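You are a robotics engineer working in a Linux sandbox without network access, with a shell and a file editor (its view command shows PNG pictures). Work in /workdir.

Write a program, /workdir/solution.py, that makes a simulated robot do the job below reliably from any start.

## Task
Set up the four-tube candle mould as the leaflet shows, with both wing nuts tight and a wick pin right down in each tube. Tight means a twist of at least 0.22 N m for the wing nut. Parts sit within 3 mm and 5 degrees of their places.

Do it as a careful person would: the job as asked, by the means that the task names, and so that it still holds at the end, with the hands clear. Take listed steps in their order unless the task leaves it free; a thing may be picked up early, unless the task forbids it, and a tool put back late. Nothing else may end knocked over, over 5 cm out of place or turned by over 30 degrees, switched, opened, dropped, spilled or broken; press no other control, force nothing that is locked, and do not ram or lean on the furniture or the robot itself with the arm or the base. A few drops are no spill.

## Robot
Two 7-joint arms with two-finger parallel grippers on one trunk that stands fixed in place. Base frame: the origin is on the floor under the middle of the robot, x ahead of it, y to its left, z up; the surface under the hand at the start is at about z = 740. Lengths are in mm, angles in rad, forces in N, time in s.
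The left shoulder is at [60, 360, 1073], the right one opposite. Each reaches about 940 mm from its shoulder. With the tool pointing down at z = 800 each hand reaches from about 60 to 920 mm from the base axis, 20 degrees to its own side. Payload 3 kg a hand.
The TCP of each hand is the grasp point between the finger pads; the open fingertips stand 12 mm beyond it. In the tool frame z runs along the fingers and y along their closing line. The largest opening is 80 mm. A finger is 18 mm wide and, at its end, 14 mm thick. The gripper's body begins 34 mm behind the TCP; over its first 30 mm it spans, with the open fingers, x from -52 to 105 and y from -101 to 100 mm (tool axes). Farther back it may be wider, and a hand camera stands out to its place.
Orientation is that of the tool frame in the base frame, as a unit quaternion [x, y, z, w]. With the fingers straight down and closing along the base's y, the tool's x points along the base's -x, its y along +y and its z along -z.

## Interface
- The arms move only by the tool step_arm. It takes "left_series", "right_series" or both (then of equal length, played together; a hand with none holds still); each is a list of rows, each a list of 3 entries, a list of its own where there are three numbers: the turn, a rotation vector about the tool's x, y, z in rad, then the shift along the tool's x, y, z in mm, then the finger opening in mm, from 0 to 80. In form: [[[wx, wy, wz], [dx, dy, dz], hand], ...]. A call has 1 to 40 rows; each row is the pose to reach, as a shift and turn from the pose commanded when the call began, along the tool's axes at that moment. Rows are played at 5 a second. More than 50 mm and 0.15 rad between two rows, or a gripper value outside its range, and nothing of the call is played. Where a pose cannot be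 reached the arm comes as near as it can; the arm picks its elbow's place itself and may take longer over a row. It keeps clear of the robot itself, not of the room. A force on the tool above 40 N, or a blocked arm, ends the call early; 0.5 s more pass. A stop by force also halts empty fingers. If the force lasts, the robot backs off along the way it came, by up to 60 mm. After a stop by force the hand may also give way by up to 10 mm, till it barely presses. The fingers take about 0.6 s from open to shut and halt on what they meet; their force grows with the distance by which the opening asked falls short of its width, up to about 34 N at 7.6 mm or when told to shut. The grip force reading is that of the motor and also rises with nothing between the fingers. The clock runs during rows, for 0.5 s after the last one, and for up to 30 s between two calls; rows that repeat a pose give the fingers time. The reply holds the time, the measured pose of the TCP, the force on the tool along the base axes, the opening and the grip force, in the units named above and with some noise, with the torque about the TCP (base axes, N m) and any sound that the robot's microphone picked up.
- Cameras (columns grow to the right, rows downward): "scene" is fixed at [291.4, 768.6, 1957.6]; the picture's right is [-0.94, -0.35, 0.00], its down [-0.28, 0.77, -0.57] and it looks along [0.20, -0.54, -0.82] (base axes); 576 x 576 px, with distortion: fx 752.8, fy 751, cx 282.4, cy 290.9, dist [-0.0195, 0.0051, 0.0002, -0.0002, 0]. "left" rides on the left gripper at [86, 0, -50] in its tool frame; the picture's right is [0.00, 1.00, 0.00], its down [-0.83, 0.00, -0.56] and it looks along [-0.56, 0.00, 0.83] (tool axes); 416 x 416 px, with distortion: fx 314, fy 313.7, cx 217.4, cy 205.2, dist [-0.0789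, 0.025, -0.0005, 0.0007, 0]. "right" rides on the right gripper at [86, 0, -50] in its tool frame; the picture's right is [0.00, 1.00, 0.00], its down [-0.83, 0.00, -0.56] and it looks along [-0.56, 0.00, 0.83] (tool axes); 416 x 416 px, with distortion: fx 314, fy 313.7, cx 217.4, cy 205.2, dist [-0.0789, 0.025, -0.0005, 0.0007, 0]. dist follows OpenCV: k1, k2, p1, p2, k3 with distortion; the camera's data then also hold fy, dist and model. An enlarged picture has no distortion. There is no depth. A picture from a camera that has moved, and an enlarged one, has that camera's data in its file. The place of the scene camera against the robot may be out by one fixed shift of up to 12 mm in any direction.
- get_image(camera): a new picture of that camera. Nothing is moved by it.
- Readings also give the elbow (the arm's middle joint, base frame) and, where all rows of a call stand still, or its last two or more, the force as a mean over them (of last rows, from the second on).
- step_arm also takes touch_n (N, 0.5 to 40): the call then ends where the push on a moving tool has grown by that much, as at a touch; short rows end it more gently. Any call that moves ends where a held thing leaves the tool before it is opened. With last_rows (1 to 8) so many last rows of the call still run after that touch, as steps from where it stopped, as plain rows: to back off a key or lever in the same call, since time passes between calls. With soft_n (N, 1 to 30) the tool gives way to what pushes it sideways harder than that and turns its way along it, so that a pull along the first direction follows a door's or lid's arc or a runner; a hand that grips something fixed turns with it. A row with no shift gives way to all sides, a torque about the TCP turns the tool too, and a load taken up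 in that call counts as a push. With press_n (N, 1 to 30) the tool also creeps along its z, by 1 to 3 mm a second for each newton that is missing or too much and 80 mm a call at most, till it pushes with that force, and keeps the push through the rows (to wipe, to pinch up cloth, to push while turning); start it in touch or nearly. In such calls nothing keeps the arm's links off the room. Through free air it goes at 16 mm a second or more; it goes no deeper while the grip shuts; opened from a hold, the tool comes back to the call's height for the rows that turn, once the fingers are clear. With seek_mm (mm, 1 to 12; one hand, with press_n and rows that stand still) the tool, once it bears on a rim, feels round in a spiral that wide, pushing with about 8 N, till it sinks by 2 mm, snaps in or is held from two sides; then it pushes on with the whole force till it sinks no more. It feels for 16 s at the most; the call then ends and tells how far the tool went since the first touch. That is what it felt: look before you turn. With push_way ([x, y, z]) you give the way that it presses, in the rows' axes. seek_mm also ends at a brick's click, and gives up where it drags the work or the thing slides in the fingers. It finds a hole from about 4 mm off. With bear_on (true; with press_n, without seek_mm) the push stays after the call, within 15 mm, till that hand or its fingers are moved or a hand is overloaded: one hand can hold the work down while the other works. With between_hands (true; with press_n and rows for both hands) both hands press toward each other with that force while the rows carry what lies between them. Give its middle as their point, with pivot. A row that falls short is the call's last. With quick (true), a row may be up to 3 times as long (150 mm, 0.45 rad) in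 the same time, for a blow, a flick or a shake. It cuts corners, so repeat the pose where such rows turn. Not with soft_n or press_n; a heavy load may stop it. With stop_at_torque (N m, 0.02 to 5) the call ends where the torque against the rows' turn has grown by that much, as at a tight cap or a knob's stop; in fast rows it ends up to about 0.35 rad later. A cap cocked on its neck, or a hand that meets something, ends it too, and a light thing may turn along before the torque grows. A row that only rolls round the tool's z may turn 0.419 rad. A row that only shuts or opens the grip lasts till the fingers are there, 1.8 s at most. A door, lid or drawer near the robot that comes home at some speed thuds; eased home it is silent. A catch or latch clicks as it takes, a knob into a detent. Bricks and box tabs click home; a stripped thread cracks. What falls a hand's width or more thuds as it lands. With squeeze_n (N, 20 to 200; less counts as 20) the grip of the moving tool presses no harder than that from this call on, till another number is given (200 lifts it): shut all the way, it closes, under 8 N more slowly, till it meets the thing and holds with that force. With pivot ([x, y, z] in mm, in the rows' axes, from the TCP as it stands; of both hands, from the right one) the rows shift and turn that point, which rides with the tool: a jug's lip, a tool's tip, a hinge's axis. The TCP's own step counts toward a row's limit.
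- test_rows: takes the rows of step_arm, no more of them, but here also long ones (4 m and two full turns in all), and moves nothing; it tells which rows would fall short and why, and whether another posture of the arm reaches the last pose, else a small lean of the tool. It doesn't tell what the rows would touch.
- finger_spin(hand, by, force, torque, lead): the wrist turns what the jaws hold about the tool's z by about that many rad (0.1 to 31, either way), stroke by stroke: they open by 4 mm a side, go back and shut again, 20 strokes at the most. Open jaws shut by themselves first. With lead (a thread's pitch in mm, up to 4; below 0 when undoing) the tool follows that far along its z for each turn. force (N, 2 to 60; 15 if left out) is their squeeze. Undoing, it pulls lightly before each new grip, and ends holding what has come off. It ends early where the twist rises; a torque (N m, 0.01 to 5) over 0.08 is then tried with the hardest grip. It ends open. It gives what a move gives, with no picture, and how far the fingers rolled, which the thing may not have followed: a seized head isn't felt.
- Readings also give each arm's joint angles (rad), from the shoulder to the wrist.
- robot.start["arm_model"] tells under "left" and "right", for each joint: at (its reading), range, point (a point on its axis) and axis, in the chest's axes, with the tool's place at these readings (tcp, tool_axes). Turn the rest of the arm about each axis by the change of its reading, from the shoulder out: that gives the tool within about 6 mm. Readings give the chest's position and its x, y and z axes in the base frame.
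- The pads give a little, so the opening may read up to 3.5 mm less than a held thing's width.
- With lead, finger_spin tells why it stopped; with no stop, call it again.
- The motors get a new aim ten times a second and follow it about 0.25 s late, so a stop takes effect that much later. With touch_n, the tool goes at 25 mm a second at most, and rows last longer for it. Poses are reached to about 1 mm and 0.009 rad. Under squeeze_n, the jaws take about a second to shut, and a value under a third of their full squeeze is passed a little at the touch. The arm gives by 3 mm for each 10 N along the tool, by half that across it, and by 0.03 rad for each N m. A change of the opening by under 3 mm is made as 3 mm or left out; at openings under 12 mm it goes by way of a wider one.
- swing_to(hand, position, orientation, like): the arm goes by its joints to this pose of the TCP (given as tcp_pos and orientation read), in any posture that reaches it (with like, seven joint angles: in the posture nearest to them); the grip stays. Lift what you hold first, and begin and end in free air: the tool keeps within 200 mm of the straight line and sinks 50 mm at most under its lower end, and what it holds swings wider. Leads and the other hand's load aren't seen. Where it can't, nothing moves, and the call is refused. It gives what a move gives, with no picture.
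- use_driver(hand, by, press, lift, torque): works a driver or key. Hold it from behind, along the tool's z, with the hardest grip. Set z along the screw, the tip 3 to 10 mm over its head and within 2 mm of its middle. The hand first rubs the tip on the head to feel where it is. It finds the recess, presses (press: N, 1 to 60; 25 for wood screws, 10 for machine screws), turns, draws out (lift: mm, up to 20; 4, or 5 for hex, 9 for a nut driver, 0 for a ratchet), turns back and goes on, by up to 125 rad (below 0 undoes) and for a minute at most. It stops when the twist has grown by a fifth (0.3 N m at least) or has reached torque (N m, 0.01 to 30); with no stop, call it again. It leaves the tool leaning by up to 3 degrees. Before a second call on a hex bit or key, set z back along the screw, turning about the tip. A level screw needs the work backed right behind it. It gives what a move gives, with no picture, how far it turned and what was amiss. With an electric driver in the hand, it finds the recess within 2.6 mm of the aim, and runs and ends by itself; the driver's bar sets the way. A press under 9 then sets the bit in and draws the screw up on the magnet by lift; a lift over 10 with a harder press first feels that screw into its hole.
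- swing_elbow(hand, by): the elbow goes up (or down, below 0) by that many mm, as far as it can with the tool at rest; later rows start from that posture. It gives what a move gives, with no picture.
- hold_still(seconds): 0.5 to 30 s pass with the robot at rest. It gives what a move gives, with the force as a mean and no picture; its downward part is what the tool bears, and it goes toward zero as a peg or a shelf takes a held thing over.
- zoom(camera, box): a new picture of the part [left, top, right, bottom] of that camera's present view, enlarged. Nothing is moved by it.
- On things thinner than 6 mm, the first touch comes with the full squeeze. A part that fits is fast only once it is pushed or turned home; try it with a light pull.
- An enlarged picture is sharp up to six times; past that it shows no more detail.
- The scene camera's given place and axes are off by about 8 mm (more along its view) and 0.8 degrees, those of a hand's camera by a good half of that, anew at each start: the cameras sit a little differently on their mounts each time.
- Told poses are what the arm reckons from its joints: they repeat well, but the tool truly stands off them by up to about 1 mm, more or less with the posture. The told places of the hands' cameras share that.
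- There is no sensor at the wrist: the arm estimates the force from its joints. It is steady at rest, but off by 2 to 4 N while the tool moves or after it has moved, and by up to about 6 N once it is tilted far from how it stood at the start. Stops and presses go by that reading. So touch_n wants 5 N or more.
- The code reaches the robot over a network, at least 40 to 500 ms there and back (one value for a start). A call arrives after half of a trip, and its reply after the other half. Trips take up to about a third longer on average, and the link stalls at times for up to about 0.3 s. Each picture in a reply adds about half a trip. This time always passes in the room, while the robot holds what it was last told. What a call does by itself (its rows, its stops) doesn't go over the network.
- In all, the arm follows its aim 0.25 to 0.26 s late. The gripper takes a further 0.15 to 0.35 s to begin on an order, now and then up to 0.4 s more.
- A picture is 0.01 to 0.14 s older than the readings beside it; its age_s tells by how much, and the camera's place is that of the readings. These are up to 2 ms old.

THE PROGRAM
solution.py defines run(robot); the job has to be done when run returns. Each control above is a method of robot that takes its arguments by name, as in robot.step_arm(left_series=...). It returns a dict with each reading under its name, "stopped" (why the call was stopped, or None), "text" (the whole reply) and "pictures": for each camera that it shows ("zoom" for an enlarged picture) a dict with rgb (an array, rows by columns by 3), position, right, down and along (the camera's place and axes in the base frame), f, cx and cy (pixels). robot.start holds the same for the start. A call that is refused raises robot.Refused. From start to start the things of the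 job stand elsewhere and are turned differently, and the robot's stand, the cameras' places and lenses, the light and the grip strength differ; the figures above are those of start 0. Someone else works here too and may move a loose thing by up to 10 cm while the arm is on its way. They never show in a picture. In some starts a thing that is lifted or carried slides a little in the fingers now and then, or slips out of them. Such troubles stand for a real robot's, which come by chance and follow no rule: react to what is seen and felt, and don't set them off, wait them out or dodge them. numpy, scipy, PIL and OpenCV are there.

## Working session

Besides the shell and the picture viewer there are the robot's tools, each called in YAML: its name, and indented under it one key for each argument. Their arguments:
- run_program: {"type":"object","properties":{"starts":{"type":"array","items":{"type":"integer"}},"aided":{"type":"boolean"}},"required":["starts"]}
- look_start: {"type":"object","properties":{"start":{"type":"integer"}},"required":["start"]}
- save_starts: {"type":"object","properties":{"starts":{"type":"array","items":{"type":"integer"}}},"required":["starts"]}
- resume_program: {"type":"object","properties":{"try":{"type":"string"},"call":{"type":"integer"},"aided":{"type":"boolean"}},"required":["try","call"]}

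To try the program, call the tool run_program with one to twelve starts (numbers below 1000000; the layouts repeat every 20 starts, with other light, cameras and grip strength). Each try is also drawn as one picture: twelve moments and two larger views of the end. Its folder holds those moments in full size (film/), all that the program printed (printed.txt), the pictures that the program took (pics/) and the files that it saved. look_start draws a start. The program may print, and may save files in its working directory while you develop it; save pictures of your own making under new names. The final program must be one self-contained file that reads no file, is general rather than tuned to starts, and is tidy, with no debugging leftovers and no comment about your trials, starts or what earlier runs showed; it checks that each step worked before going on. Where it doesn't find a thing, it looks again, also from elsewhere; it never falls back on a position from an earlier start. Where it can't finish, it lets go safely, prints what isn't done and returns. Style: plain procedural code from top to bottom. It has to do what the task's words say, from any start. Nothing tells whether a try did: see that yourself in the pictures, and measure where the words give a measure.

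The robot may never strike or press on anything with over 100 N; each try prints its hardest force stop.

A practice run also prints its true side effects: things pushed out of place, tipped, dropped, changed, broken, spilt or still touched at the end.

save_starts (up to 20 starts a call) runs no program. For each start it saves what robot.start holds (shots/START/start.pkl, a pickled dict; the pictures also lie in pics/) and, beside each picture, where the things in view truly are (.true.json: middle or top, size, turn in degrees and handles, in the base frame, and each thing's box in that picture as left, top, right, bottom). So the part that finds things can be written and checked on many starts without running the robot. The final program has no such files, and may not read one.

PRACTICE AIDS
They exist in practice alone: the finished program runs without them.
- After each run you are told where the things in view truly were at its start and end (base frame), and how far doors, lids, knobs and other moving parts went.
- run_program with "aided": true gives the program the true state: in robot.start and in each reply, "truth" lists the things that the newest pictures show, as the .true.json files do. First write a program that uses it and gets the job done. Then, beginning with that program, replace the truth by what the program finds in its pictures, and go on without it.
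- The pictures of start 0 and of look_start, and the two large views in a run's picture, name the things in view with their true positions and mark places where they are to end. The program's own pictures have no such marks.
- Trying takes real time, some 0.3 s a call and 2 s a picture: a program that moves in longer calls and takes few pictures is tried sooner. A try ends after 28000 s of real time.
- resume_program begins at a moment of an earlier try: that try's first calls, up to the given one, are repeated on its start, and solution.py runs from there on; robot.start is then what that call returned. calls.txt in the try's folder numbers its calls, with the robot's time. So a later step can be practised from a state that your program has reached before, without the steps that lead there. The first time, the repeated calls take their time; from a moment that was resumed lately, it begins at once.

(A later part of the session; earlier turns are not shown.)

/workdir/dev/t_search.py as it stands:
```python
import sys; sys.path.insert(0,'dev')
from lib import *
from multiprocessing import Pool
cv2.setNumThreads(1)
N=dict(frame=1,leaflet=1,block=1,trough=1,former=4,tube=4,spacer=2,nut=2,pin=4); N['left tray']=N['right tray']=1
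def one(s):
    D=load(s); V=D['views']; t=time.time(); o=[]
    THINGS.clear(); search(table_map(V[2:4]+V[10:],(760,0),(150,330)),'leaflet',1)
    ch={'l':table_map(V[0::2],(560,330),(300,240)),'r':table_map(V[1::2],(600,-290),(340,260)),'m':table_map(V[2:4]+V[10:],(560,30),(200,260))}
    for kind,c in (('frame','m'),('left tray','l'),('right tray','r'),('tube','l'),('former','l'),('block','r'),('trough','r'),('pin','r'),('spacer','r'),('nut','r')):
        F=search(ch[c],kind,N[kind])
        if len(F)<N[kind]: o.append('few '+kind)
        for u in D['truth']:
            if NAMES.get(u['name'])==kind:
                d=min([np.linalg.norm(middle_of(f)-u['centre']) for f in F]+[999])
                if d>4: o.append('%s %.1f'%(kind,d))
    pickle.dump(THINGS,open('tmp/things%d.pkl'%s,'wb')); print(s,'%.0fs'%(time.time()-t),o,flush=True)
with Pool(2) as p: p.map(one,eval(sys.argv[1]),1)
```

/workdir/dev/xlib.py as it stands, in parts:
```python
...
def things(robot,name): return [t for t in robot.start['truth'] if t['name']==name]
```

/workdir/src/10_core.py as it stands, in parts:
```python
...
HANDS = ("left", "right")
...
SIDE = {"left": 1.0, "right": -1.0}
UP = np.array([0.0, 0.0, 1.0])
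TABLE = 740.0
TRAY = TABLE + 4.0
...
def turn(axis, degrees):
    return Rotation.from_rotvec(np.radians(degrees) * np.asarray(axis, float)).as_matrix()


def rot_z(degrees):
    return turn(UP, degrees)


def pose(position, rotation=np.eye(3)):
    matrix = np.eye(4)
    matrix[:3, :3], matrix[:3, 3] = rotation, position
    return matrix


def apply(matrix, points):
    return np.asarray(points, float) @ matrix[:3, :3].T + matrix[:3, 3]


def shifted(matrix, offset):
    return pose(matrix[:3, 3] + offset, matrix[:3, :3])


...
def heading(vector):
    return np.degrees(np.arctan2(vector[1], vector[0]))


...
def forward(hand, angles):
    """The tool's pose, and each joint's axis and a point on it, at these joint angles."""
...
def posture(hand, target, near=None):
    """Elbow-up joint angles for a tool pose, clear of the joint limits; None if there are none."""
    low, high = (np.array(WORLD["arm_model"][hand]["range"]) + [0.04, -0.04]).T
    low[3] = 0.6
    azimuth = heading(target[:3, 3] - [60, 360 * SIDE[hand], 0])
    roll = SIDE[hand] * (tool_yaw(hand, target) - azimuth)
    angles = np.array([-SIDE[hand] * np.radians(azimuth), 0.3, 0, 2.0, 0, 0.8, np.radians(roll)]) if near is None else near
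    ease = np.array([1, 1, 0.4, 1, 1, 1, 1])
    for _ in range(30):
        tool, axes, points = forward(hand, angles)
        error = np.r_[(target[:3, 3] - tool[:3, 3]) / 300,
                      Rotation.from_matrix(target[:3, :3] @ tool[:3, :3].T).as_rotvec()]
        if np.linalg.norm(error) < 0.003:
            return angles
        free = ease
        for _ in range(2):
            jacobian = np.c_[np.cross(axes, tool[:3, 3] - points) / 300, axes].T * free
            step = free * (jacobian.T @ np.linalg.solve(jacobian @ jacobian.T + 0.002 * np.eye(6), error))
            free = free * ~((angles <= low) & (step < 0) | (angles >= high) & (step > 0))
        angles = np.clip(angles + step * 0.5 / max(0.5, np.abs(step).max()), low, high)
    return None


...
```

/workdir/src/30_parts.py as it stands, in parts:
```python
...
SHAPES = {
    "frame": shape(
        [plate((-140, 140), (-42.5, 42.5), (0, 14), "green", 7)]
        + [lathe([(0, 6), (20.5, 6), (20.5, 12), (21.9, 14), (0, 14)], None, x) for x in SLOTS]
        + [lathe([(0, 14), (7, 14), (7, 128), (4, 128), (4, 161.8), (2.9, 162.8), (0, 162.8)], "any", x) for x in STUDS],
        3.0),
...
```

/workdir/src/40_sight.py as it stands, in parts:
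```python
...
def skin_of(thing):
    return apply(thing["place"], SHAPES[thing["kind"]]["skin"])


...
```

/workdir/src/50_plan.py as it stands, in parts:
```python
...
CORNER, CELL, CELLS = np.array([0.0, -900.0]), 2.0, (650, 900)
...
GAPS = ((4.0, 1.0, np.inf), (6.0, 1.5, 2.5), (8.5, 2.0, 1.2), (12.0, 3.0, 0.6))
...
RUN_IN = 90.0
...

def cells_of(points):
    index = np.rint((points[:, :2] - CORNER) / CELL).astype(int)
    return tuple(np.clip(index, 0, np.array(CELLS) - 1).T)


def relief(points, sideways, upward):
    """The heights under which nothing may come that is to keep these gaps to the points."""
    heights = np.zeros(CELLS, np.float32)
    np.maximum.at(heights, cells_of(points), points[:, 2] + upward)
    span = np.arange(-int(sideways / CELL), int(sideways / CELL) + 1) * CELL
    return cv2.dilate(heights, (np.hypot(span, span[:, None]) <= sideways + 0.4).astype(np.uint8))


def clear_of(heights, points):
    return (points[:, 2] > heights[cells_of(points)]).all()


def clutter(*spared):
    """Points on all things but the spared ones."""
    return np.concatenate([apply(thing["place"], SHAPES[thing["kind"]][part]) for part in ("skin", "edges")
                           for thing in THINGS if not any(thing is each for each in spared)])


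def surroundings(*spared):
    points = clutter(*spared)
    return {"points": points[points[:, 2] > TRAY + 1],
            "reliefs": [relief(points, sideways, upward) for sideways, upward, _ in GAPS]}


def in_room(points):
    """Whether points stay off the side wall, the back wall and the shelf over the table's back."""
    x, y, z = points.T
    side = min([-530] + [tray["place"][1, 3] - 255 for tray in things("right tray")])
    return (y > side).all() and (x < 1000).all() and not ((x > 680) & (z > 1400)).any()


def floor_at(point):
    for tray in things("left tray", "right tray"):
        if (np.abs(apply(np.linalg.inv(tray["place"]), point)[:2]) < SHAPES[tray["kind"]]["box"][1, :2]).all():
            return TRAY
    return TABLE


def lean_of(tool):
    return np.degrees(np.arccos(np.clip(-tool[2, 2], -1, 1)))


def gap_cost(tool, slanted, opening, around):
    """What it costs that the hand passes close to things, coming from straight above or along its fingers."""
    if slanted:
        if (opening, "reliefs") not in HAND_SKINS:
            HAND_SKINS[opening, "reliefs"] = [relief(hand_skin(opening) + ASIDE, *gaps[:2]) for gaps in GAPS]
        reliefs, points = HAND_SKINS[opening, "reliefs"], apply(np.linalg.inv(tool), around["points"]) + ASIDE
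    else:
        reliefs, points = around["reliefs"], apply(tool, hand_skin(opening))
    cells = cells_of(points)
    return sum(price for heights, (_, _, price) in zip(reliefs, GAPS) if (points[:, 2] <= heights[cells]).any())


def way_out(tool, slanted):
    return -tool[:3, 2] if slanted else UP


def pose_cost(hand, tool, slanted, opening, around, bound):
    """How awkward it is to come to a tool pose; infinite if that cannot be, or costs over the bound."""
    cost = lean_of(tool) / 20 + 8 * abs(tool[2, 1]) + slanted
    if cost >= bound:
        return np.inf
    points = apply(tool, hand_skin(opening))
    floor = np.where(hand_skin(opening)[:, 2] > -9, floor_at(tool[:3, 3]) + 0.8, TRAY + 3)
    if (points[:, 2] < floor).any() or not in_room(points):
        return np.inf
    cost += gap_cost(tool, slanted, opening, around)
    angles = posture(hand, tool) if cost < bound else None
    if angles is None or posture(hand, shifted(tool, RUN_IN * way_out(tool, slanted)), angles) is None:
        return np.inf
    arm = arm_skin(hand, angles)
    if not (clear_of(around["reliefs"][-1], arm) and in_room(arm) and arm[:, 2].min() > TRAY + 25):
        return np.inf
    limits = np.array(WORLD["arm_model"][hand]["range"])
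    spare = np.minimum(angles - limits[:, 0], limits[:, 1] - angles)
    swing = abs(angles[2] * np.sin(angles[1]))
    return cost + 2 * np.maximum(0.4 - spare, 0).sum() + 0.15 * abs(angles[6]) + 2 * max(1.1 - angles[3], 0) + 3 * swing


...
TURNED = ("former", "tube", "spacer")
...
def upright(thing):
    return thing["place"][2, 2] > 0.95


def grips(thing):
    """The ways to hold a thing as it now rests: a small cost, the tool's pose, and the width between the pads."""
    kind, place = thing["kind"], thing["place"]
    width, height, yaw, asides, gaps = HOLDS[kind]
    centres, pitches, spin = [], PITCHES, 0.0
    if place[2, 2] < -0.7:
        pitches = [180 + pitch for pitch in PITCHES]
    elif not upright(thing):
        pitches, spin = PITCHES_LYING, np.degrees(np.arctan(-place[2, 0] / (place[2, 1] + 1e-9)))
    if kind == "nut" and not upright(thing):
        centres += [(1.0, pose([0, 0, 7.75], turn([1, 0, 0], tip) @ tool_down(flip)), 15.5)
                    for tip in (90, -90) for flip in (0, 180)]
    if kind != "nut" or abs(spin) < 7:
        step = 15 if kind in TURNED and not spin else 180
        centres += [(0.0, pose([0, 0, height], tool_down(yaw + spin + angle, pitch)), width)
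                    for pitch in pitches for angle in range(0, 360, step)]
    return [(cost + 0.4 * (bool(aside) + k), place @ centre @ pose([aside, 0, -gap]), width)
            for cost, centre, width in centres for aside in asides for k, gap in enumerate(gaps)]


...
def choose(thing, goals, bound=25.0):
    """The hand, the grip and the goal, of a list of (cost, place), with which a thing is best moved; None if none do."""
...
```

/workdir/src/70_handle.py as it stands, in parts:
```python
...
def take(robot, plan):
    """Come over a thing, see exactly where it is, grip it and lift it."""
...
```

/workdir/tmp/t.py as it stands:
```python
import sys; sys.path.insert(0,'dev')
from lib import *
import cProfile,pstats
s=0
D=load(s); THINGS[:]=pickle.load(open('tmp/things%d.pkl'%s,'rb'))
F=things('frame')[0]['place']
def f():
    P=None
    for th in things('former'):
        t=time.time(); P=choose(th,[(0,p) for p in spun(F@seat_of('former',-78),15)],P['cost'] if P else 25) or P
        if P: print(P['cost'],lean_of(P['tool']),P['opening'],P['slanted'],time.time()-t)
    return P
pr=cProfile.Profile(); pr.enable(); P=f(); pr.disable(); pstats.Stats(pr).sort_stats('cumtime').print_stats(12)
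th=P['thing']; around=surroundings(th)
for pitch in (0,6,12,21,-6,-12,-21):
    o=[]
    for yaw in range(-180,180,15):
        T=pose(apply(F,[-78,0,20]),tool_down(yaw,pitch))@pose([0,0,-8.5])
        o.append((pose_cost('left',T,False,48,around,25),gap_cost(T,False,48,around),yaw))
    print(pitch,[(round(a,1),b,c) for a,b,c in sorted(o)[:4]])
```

```bash
cd /workdir; grep -n "GAPS =" -A1 runs/010_start0/solution.py; grep -n "HOLDS =" -A40 runs/010_start0/solution.py | head -70; cat runs/010_start0/log.txt | cut -c1-220 | sed -n 1,60p
```

```text
788:GAPS = ((2.5, 1.0, np.inf), (4.5, 1.5, 3.0), (7.0, 2.0, 1.5), (11.0, 3.0, 0.7))
789-ASIDE = np.array([650.0, 0.0, 1000.0])
968:HOLDS = {"former": hold(40.0, [(0, 14)], (6.5, 8.5)),
969-         "tube": hold(34.0, [(0, 98)], (0.0, 5.0)),
970-         "trough": hold(56.0, [(x, 14) for x in (0, -15, 15, -30, 30)], (0.0, 4.0), yaw=0),
971-         "spacer": hold(18.0, [(0, 10), (-3, 10), (3, 10)], (4.0, 6.5)),
972-         "nut": hold(41.2, [(0, 16), (-3.5, 16), (3.5, 16)], (1.0, 5.0, 7.5)),
973-         "pin": hold(13.0, [(0, 23)], (6.0, 8.5))}
974-TURNED = ("former", "tube", "spacer")
975-
976-
977-def upright(thing):
978-    return thing["place"][2, 2] > 0.95
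979-
980-
981-def grips(kind, pitches):
982-    """Tool poses in a thing's frame by which it may be held, each with a small cost and the width between the pads."""
983-    way = HOLDS[kind]
984-    return [(0.4 * (j + k), pose(rot_z(way["yaw"]) @ [aside, 0, height], tool_down(way["yaw"], pitch)) @ pose(-gap * UP),
985-             way["width"])
986-            for pitch in pitches for j, (aside, height) in enumerate(way["spots"]) for k, gap in enumerate(way["gaps"])]
987-
988-
989-def spins(kind, place):
990-    """The place with the thing turned about its own axis in all ways that come to the same."""
991-    angles = range(0, 360, 15) if kind in TURNED else (0, 180)
992-    if abs(place[2, 2]) < 0.7:
993-        level = np.degrees(np.arctan(-place[2, 0] / place[2, 1]))
994-        angles = [share * level + angle for share in ((0, 0.5, 1) if kind == "nut" else (1,)) for angle in (0, 180)]
995-    return [place @ pose([0, 0, 0], rot_z(angle)) for angle in angles]
996-
997-
998-def cheapest(hand, options, grip, opening, around, bound):
999-    """Of a list of (cost, place, slanted), the one at which a grip is easiest, with its whole cost."""
1000-    best = (np.inf, None, False)
1001-    for extra, place, slanted in options:
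1002-        cost = extra + pose_cost(hand, place @ grip, slanted, opening, around, min(bound, best[0]) - extra)
1003-        best = (cost, place, slanted) if cost < best[0] else best
1004-    return best
1005-
1006-
1007-def choose(thing, goals, holds, bound=25.0):
1008-    """The hand, the grip and the goal, of a list of (cost, place), with which a thing is best moved; None if none do."""
[22 38] search leaflet 1 [([869, 93, 876], 0)]
[22 38] search frame 1 [([576, 27, 822], 0)]
[22 38] search left tray 1 [([535, 342, 746], 0)]
[22 38] search right tray 1 [([559, -276, 746], 0)]
[22 38] search tube 4 [([567, 380, 799], 0), ([659, 321, 799], 0), ([569, 295, 799], 0), ([654, 418, 799], 0)]
[22 38] search former 4 [([513, 305, 759], 0), ([509, 376, 759], 0), ([429, 293, 760], 0), ([427, 378, 760], 0)]
[22 38] search block 1 [([578, -356, 766], 0)]
[22 38] search trough 1 [([555, -210, 756], 0)]
[22 38] search pin 4 [([781, -234, 747], 86), ([603, -355, 826], 1), ([553, -359, 826], 1), ([501, -358, 827], 0)]
[22 38] search spacer 2 [([592, -303, 753], 0), ([676, -296, 753], 0)]
[22 38] search nut 2 [([456, -288, 755], 0), ([531, -287, 756], 0)]
[22 38] CHECKPOINT former -78
[22 38] TAKE former left cost 3.4 lean 6 yaw -15  open 54 [429.44 292.29 767.16]
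[25 74]   fit#1 former  [ 0.24 -0.43 -0.75] [ 0.  0. -0.] sup 0.92 at [428.83 292.09 743.96]
[26 77] step_arm l {'touch_n': 8.0} pos [430.  292.4 766.9] F [-1.1 -1.5  0.6] M [ 0.19 -0.12  0.06] open 54.1 | 
[28 80]   width 38.1
[30 86]   fit#2 former held [-1.26 -0.15  0.54] [-0.35 -0.63  0.  ] sup 0.79 at [505.63  -3.33 786.07]
[30 86]   fit#3 frame  [ 0.28 -0.58  0.25] [0.   0.   0.01] sup 0.79 at [576.2   26.22 740.38]
[32 88]   fit#4 former held [ 0.42  0.17 -0.17] [ 0.19  0.3  -0.  ] sup 0.80 at [504.22  -4.85 763.08]
[32 88]   fit#5 frame  [-0.12  0.05 -0.  ] [0. 0. 0.] sup 0.73 at [576.08  26.27 740.38]
[33 91] step_arm l {'touch_n': 7.0} pos [504.6  -4.3 769.1] F [0.  0.2 1.8] M [-0.07 -0.14  0.02] open 38.1 | stopped in row 11 (left hand): the force on the tool changed by as much as was asked; the commanded pose now l
[33 91] PRINT former height -0.2 [0.  0.2 1.8]
[36 94]   fit#6 former  [-0.4   0.32  0.07] [-0.22 -0.03  0.  ] sup 0.91 at [504.07  -3.88 746.25]
[36 94] CHECKPOINT former 78
[36 94] TAKE former left cost 3.6 lean 6 yaw -0  open 54 [428.17 377.58 767.37]
[39 102]   fit#7 former  [-0.12 -0.64 -0.72] [0. 0. 0.] sup 0.92 at [427.15 376.93 744.19]
[40 105] step_arm l {'touch_n': 8.0} pos [428.5 376.5 766.5] F [-1.4  0.   1.9] M [-0.04 -0.26  0.07] open 54.1 | 
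[42 108]   width 39.0
[44 115]   fit#8 former held [-0.28 -0.05 -0.01] [-0.23 -0.61 -0.  ] sup 0.87 at [648.08  56.71 787.52]
[44 115]   fit#9 frame  [0.3  0.29 0.33] [0.   0.   0.01] sup 0.73 at [576.39  26.55 740.71]
[46 117]   fit#10 former held [-0.01  0.25  0.02] [0.11 0.09 0.  ] sup 0.88 at [649.08  57.09 762.7 ]
[46 117]   fit#11 frame  [ 0.09 -0.36 -0.1 ] [ 0.    0.   -0.01] sup 0.68 at [576.47  26.21 740.61]
[47 120] step_arm l {'touch_n': 7.0} pos [648.   55.4 768.8] F [-0.7  0.6  0.6] M [-0.06 -0.11  0.08] open 39.0 | stopped in row 12 (left hand): the force on the tool changed by as much as was asked; the commanded pose n
[47 120] PRINT former height -0.3 [-0.7  0.6  0.6]
[50 124]   fit#12 former  [ 0.29  0.65 -0.19] [0.19 0.13 0.  ] sup 0.93 at [648.74  56.59 746.11]
[50 124] CHECKPOINT former -26
[50 124] TAKE former left cost 6.9 lean 6 yaw -150 slanted open 54 [512.49 304.35 766.46]
[54 133]   fit#13 former  [-0.06 -0.4   0.25] [ 0.  0. -0.] sup 0.92 at [513.2  304.39 744.26]
[55 136] step_arm l {'touch_n': 8.0} pos [512.5 303.2 766.9] F [ 0.2 -0.8  2.2] M [0.13 0.05 0.13] open 54.1 | 
[57 141]   width 38.9
[59 146]   fit#14 former held [-0.26  0.24  1.11] [ 0.2  -0.41 -0.  ] sup 0.78 at [553.44  16.76 785.71]
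[59 146]   fit#15 frame  [-0.45  0.19 -0.42] [ 0.    0.   -0.03] sup 0.82 at [576.02  26.38 740.19]
[61 148]   fit#16 former held [ 0.07 -0.06 -0.7 ] [-0.07  0.01 -0.  ] sup 0.83 at [552.07  16.43 763.02]
[61 148]   fit#17 frame  [0.29 0.03 0.31] [ 0.    0.   -0.06] sup 0.81 at [576.32  26.39 740.5 ]
[62 152] step_arm l {'touch_n': 7.0} pos [553.8  15.  769.1] F [-0.3  0.2  1.8] M [ 0.09 -0.03  0.04] open 38.9 | stopped in row 11 (left hand): the force on the tool changed by as much as was asked; the commanded pose n
[62 152] PRINT former height -0.3 [-0.3  0.2  1.8]
[65 155]   fit#18 former  [-1.36  1.01 -0.08] [-0.06 -0.02  0.  ] sup 0.92 at [551.76  16.46 746.14]
[65 155] CHECKPOINT former 26
[65 155] TAKE former left cost 7.6 lean 0 yaw -210  open 54 [509.07 376.24 766.41]
[69 167]   fit#19 former  [-0.36 -0.77  0.22] [ 0.  0. -0.] sup 0.90 at [508.71 375.48 744.14]
[70 170] step_arm l {'touch_n': 8.0} pos [509.2 375.3 767. ] F [0.  0.  0.5] M [ 0.09 -0.11  0.02] open 53.9 | 
[72 173]   width 39.0
[75 182]   fit#20 former held [-0.83  0.22  0.51] [-0.08 -0.76  0.  ] sup 0.78 at [601.58  36.5  787.19]
[75 182]   fit#21 frame  [-0.28  0.22 -0.01] [ 0.    0.   -0.06] sup 0.82 at [576.03  26.63 740.49]
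[77 184]   fit#22 former held [-0.14 -0.27  0.11] [ 0.02  0.21 -0.  ] sup 0.75 at [600.03  36.01 763.07]
[77 184]   fit#23 frame  [-0.03 -0.28  0.3 ] [ 0.    0.   -0.09] sup 0.82 at [575.99  26.39 740.79]
[78 188] step_arm l {'touch_n': 7.0} pos [599.7  36.4 769.3] F [ 1.5 -0.4  1. ] M [ 0.09 -0.01  0.07] open 39.0 | stopped in row 12 (left hand): the force on the tool changed by as much as was asked; the commanded pose n
[78 188] PRINT former height -0.6 [ 1.5 -0.4  1. ]
[81 191]   fit#24 former  [-1.18  0.17  0.31] [-0.01  0.14 -0.  ] sup 0.92 at [599.43  36.42 746.47]
[81 191] CHECKPOINT tube -78
```

```bash
cd /workdir; export OMP_NUM_THREADS=1 OPENBLAS_NUM_THREADS=1; cp -r src tmp/src_014
(python3 dev/t_search.py "list(range(20))" > tmp/search.txt 2>&1 &) ; sleep 5
python3 - <<'E'
import re
p='src/10_core.py'; s=open(p).read()
s=s.replace('''    ease = np.array([1, 1, 0.4, 1, 1, 1, 1])
    for _ in range(30):
        tool, axes, points = forward(hand, angles)
        error = np.r_[(target[:3, 3] - tool[:3, 3]) / 300,
                      Rotation.from_matrix(target[:3, :3] @ tool[:3, :3].T).as_rotvec()]
        if np.linalg.norm(error) < 0.003:
            return angles
        free = ease
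        for _ in range(2):
            jacobian = np.c_[np.cross(axes, tool[:3, 3] - points) / 300, axes].T * free
''','''    ease, misses = np.array([1, 1, 0.4, 1, 1, 1, 1]), [np.inf] * 4
    while len(misses) < 5 or misses[-1] < 0.8 * misses[-5]:
        tool, axes, points = forward(hand, angles)
        error = np.r_[(target[:3, 3] - tool[:3, 3]) / 300,
                      Rotation.from_matrix(target[:3, :3] @ tool[:3, :3].T).as_rotvec()]
        misses.append(np.linalg.norm(error))
        if misses[-1] < 0.003:
            return angles
        free, motions = ease, np.c_[np.cross(axes, tool[:3, 3] - points) / 300, axes].T
        for _ in range(2):
            jacobian = motions * free
''')
open(p,'w').write(s)

p='src/50_plan.py'; s=open(p).read()
a=s.index('def cells_of'); b=s.index('def in_room')
s=s[:a]+'''def cells_of(points):
    row, column = (np.clip((points[:, k] - CORNER[k]) / CELL + 0.5, 0, CELLS[k] - 1).astype(int) for k in (0, 1))
    return row * CELLS[1] + column


def relief(points, sideways, upward):
    """The heights under which nothing may come that is to keep these gaps to the points."""
    heights = np.zeros(CELLS, np.float32)
    np.maximum.at(heights.ravel(), cells_of(points), (points[:, 2] + upward).astype(np.float32))
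    span = np.arange(-int(sideways / CELL), int(sideways / CELL) + 1) * CELL
    return cv2.dilate(heights, (np.hypot(span, span[:, None]) <= sideways + 0.4).astype(np.uint8))


def clear_of(heights, points):
    return (points[:, 2] > heights.take(cells_of(points))).all()


def clutter(*spared):
    """Points on all things but the spared ones."""
    return np.concatenate([apply(thing["place"], SHAPES[thing["kind"]][part]) for part in ("skin", "edges")
                           for thing in THINGS if not any(thing is each for each in spared)])


def surroundings(*spared):
    points = clutter(*spared)
    return {"points": points[points[:, 2] > TRAY + 1],
            "reliefs": [relief(points, sideways, upward) for sideways, upward, _ in GAPS]}


'''+s[b:]
s=s.replace('''    cells = cells_of(points)
    return sum(price for heights, (_, _, price) in zip(reliefs, GAPS) if (points[:, 2] <= heights[cells]).any())
''','''    close = points[points[:, 2] <= reliefs[-1].take(cells_of(points))]
    return sum(price for heights, (_, _, price) in zip(reliefs, GAPS) if not clear_of(heights, close))
''')
s=s.replace('''    if (points[:, 2] < floor).any() or not in_room(points):
        return np.inf
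''','''    run_in = RUN_IN * way_out(tool, slanted)
    if (points[:, 2] < floor).any() or not in_room(points + slanted * run_in):
        return np.inf
''').replace("posture(hand, shifted(tool, RUN_IN * way_out(tool, slanted)), angles)","posture(hand, shifted(tool, run_in), angles)")
s=s[:s.index('def choose')]+'''def choose(thing, goals, bound):
    """The hand, the grip and the goal, of a list of (cost, place), with which a thing is best moved; None if none do."""
    if not goals:
        return None
    around, best, placings = surroundings(thing), None, {}
    slants = (False,) if thing["kind"] == "pin" and upright(thing) else (False, True)
    for hand in sorted(HANDS, key=lambda hand: -SIDE[hand] * thing["place"][1, 3]):
        crossing = max(-SIDE[hand] * thing["place"][1, 3], 0) / 40
        for extra, tool, width in grips(thing):
            ends = np.array([goal for _, goal in goals]) @ np.linalg.inv(thing["place"]) @ tool
            keys = [(hand, width, end.tobytes()) for end in np.round(ends, 2) + 0.0]
            for tight, slanted in [(tight, slanted) for slanted in slants for tight in (0, 1)]:
                least = min(price + placings.get(key, 0.0) for (price, _), key in zip(goals, keys))
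                opening, cost = int(width) + 14 - 6 * tight, crossing + extra + tight
                cost += pose_cost(hand, tool, slanted, opening, around, bound - cost - least)
                for (price, goal), end, key in zip(goals, ends, keys):
                    if key not in placings and cost + price + lean_of(end) / 20 < bound:
                        placings[key] = pose_cost(hand, end, False, int(width) + 8, around, bound - price)
                    if cost + price + placings.get(key, np.inf) < bound:
                        bound = cost + price + placings[key]
                        best = {"cost": bound, "thing": thing, "hand": hand, "tool": tool, "width": width,
                                "opening": opening, "slanted": slanted, "goal": goal}
    return best


def free_spots(thing):
    """The three points on the table or in a tray with most room round them."""
    heights = relief(clutter(thing), 0, 0)
    table = np.zeros(CELLS, np.uint8)
    feet = np.concatenate([skin_of(each) for each in things("left tray", "right tray", "frame", "leaflet")])
    rows, columns = np.unravel_index(cells_of(feet[feet[:, 2] < TABLE + 20]), CELLS)
    cv2.fillConvexPoly(table, cv2.convexHull(np.c_[columns, rows].astype(np.int32)), 1)
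    near, tall = (CELL * cv2.distanceTransform(free.astype(np.uint8), cv2.DIST_L2, 5)
                  for free in ((heights < TRAY + 2) & (table > 0), heights < TABLE + 55))
    points = CORNER + CELL * np.stack(np.indices(CELLS), -1)
    room = near - np.abs(SHAPES[thing["kind"]]["box"][:, :2]).max()
    worth = np.minimum(room, 30) + 0.3 * np.minimum(tall, 130) - np.linalg.norm(points - thing["place"][:2, 3], axis=-1) / 15
    worth[room < 10], spots = -np.inf, []
    while len(spots) < 3 and np.isfinite(worth.max()):
        spot = points[np.unravel_index(worth.argmax(), CELLS)]
        worth[np.linalg.norm(points - spot, axis=-1) < 70] = -np.inf
        spots.append(np.r_[spot, floor_at(np.r_[spot, TABLE])])
    return spots


def resting_goals(thing, tips):
    """Free places at which to put a part down, tipped by any of these (cost, degrees), with their costs."""
    kind, goals, heights = thing["kind"], [], relief(clutter(thing), 9, 0)
    spin = heading(thing["place"][:3, 0]) if upright(thing) else roll_of(thing) * (kind in TURNED)
    for rank, spot in enumerate(free_spots(thing)):
        for cost, tip in tips:
            for yaw in range(0, 360, 30):
                rotation = rot_z(yaw) @ turn([1, 0, 0], tip) @ rot_z(spin if upright(thing) else -spin)
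                points = SHAPES[kind]["edges"] @ rotation.T
                goal = pose(spot - [*(points.min(0) + points.max(0))[:2] / 2, points[:, 2].min()], rotation)
                if clear_of(heights, (points + goal[:3, 3]) * [1, 1, 0] + (spot[2] + 1) * UP):
                    goals.append((cost + 0.3 * rank, goal))
    return goals
'''
s=s.replace('''def grips(thing):''','''def roll_of(thing):
    """By how much a lying thing has to be turned about its own axis for its x axis to be level."""
    return np.degrees(np.arctan(-thing["place"][2, 0] / (thing["place"][2, 1] + 1e-9)))


def grips(thing):''').replace('''PITCHES_LYING, np.degrees(np.arctan(-place[2, 0] / (place[2, 1] + 1e-9)))''','PITCHES_LYING, roll_of(thing)')
open(p,'w').write(s)
E
python3 tmp/t.py | head -8
```

```text
11.081112374904578 5.9999999999999645 54 True 3.456183910369873
11.081112374904578 5.9999999999999645 54 True 2.331597328186035
5.477278435452398 6.000000000000086 54 False 1.4657959938049316
5.477278435452398 6.000000000000086 54 False 1.6419222354888916
         4726815 function calls in 8.896 seconds

   Ordered by: cumulative time
   List reduced from 172 to 12 due to restriction <12>
```

```bash
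cd /workdir; cat runs/011_start0/log.txt | cut -c1-330 | head -40; tail -45 runs/011_start0/solution.py; cat tmp/search.txt
```

```text
[181 406] RESTORED /workdir/runs/010_start0/state_0181.pkl
[181 406] TAKE nut right cost 0.7 lean 0 yaw 90  open 55 [ 456.28 -287.71  764.92]
[184 413]   fit#1 nut  [ 0.14 -0.21  0.74] [0.   0.   0.48] sup 0.89 at [ 456.42 -287.92  744.67]
[185 416] step_arm r {'touch_n': 8.0} pos [ 456.5 -287.7  765.8] F [ 1.2 -1.3  0.3] M [0.23 0.18 0.04] open 54.7 | 
[187 419]   width 41.1
[189 424]   fit#2 nut held [-0.54  0.36  0.87] [ 0.01 -0.32  0.  ] sup 0.82 at [462.76 -20.16 933.23]
[189 424]   fit#3 frame  [-0.28 -0.2  -0.14] [ 0.    0.   -0.03] sup 0.70 at [576.63  26.86 740.39]
[191 426]   fit#4 nut held [ 0.27 -0.28 -0.25] [ 0.06 -0.08 -0.  ] sup 0.84 at [461.56 -21.75 911.28]
[191 426]   fit#5 frame  [ 0.13  0.14 -0.06] [ 0.    0.   -0.02] sup 0.70 at [576.78  26.97 740.33]
[191 426] CHECKPOINT lined up
[192 429] step_arm r {'touch_n': 7.0} pos [461.6 -22.3 923.5] F [ 0.  -0.7  0.2] M [ 0.08 -0.03 -0.06] open 41.1 | stopped in row 11 (right hand): the force on the tool changed by as much as was asked; the commanded pose now lies on the row's line, as far along as the tool got
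[192 429] touch height 7.35 yaw 38 F [ 0.  -0.7  0.2] M [ 0.08 -0.03 -0.06] open 41.1 j7 0.13
[193 429] CHECKPOINT touched
[194 431] step_arm r {'press_n': 5} pos [461.6 -22.2 923.3] F [ 0.5 -3.3  5.5] M [0.23 0.27 0.01] open 41.1 | 
[194 431] turn height 7.15 yaw -2 F [ 0.5 -3.3  5.5] M [0.23 0.27 0.01] open 41.1 j7 0.81
[195 432] step_arm r {'press_n': 5} pos [461.6 -22.2 923.1] F [-2.  -1.3  6.3] M [ 0.11 -0.18 -0.04] open 41.1 | 
[195 432] turn height 6.95 yaw -42 F [-2.  -1.3  6.3] M [ 0.11 -0.18 -0.04] open 41.1 j7 1.50
[196 434] step_arm r {'press_n': 5} pos [461.6 -22.  922.9] F [ 0.4 -2.1  0.8] M [ 0.13  0.06 -0.01] open 41.1 | 
[196 434] turn height 6.75 yaw -82 F [ 0.4 -2.1  0.8] M [ 0.13  0.06 -0.01] open 41.1 j7 2.09
[198 436] step_arm r {'touch_n': 6} pos [461.6 -22.  922.9] F [-0.6 -0.9 -0.4] M [ 0.1   0.04 -0.03] open 41.1 | stopped in row 4 (right hand): the force on the tool changed by as much as was asked; the commanded pose now lies on the row's line, as far along as the tool got
[198 436] pull height 6.75 yaw -82 F [-0.6 -0.9 -0.4] M [ 0.1   0.04 -0.03] open 41.1 j7 2.06
[202 476] finger_spin r {'hand': 'right', 'by': 6.3, 'lead': 1.25, 'force': 20, 'torque': 0.3} pos [461.7 -22.1 922.6] F [ 0.2 -2.2  1.5] M [0.29 0.07 0.01] open 63.4 | fingers rolled: 6.301 strokes: 4
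[202 476] spin height 6.75 yaw 96 F [ 0.2 -2.2  1.5] M [0.29 0.07 0.01] open 63.4 j7 -0.97
[204 545] finger_spin r {'hand': 'right', 'by': 31, 'lead': 1.25, 'force': 20, 'torque': 0.3} pos [461.4 -22.2 920.3] F [-1.3 -0.3  0.8] M [-0.03 -0.07 -0.04] open 63.4 | fingers rolled: 18.5 strokes: 7
[204 545] spin height 6.75 yaw -64 F [-1.3 -0.3  0.8] M [-0.03 -0.07 -0.04] open 63.4 j7 1.83
    v = views[-1]; im = cv2.resize(v['rgb'], None, fx=1.5, fy=1.5, interpolation=cv2.INTER_CUBIC)
    for p in np.rint((outline_in(v, thing)[1] + .5) * 1.5 - .5).astype(int): im[max(p[1], 0):p[1] + 1, max(p[0], 0):p[0] + 1] = (255, 255, 0)
    DBG['pic'] += 1; os.makedirs('fits', exist_ok=True); cv2.imwrite('fits/%03d.jpg' % DBG['pic'], im[..., ::-1])
    pickle.dump(dict(views=views, thing=[k for k, t in enumerate(THINGS) if t is thing], THINGS=THINGS, before=before, slack=slack, pivot=pivot, me=thing), open('fits/%03d.pkl' % DBG['pic'], 'wb'))
    log('  fit#%d' % DBG['pic'], thing['kind'], 'held' if any(ARM[h]['held'] is thing for h in HANDS) else '', d[:3, 3], np.degrees(Rotation.from_matrix(d[:3, :3]).as_rotvec()), 'sup %.2f' % support(thing, views), 'at', thing['place'][:3, 3])
_search = search
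def search(chart, kind, count):
    DBG['quiet'] = True; r = _search(chart, kind, count); DBG['quiet'] = False
    log('search', kind, count, [(np.round(middle_of(t)).astype(int).tolist(), int(np.degrees(np.arccos(np.clip(t['place'][2, 2], -1, 1))))) for t in r]); return r
_take = take
def take(robot, plan):
    T = plan['start'] @ plan['grip']
    log('TAKE', plan['thing']['kind'], plan['hand'], 'cost %.1f lean %.0f yaw %.0f' % (plan['cost'], lean_of(T), tool_yaw(plan['hand'], T)), 'slanted' * plan['slanted'], 'open', plan['opening'], T[:3, 3])
    _take(robot, plan); log('  width', ARM[plan['hand']]['opening'])
def checkpoint(tag):
    pickle.dump(dict(ARM=ARM, WORLD=WORLD, THINGS=THINGS, time=DBG['time'], n=DBG['n'], tag=tag), open('state_%04d.pkl' % DBG['n'], 'wb')); log('CHECKPOINT', tag)
def restore(robot):
    if robot.start.get('time', 0) < 0.5: return False
    for f in sorted(glob.glob('/workdir/runs/*/state_*.pkl'), reverse=True):
        S = pickle.load(open(f, 'rb'))
        if abs(S['time'] - robot.start['time']) < 0.3 and all(np.linalg.norm(S['ARM'][h]['pose'][:3, 3] - robot.start[h + '_tcp_pos']) < 1 for h in HANDS):
            ARM.update(S['ARM']); WORLD.update(S['WORLD']); THINGS[:] = S['THINGS']; DBG.update(n=S['n'], time=S['time']); note(robot.start); log('RESTORED', f); return True
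    raise RuntimeError('no state for time %s' % robot.start['time'])
def run(robot):
    robot = Spy(robot); restore(robot)
    hand, nut, seat = fetch(robot, 'nut', -125)
    line_up(robot, hand, seat)
    checkpoint('lined up')
    def rep(tag): log(tag, 'height %.2f' % height_over(nut, seat), 'yaw %.0f' % tool_yaw(hand, ARM[hand]['pose']), 'F', ARM[hand]['force'], 'M', ARM[hand]['moment'], 'open', ARM[hand]['opening'], 'j7 %.2f' % ARM[hand]['angles'][6])
    creep(robot, hand, aligned(hand, seat, 11), aligned(hand, seat, 0), stride=1.0); rep('touch')
    close_up(robot, hand, skin_of(nut))
    checkpoint('touched')
    for k in range(3):
        T = ARM[hand]['pose']
        play(robot, {hand: [T @ pose([0, 0, 0], rot_z(a)) for a in (10, 20, 30, 40, 40)]}, press_n=5); rep('turn')
    close_up(robot, hand, skin_of(nut))
    T = ARM[hand]['pose']
    creep(robot, hand, shifted(T, 4 * UP), stride=1.0, touch=6); rep('pull')
    close_up(robot, hand, skin_of(nut))
    ARM[hand]['held'] = None; fingers(robot, hand, 52)
    close_up(robot, hand, skin_of(nut))
    note(robot.finger_spin(hand=hand, by=6.3, lead=1.25, force=20, torque=0.3)); rep('spin')
    close_up(robot, hand, skin_of(nut))
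    note(robot.finger_spin(hand=hand, by=31, lead=1.25, force=20, torque=0.3)); rep('spin')
    close_up(robot, hand, skin_of(nut))
0 47s []
1 48s []
```

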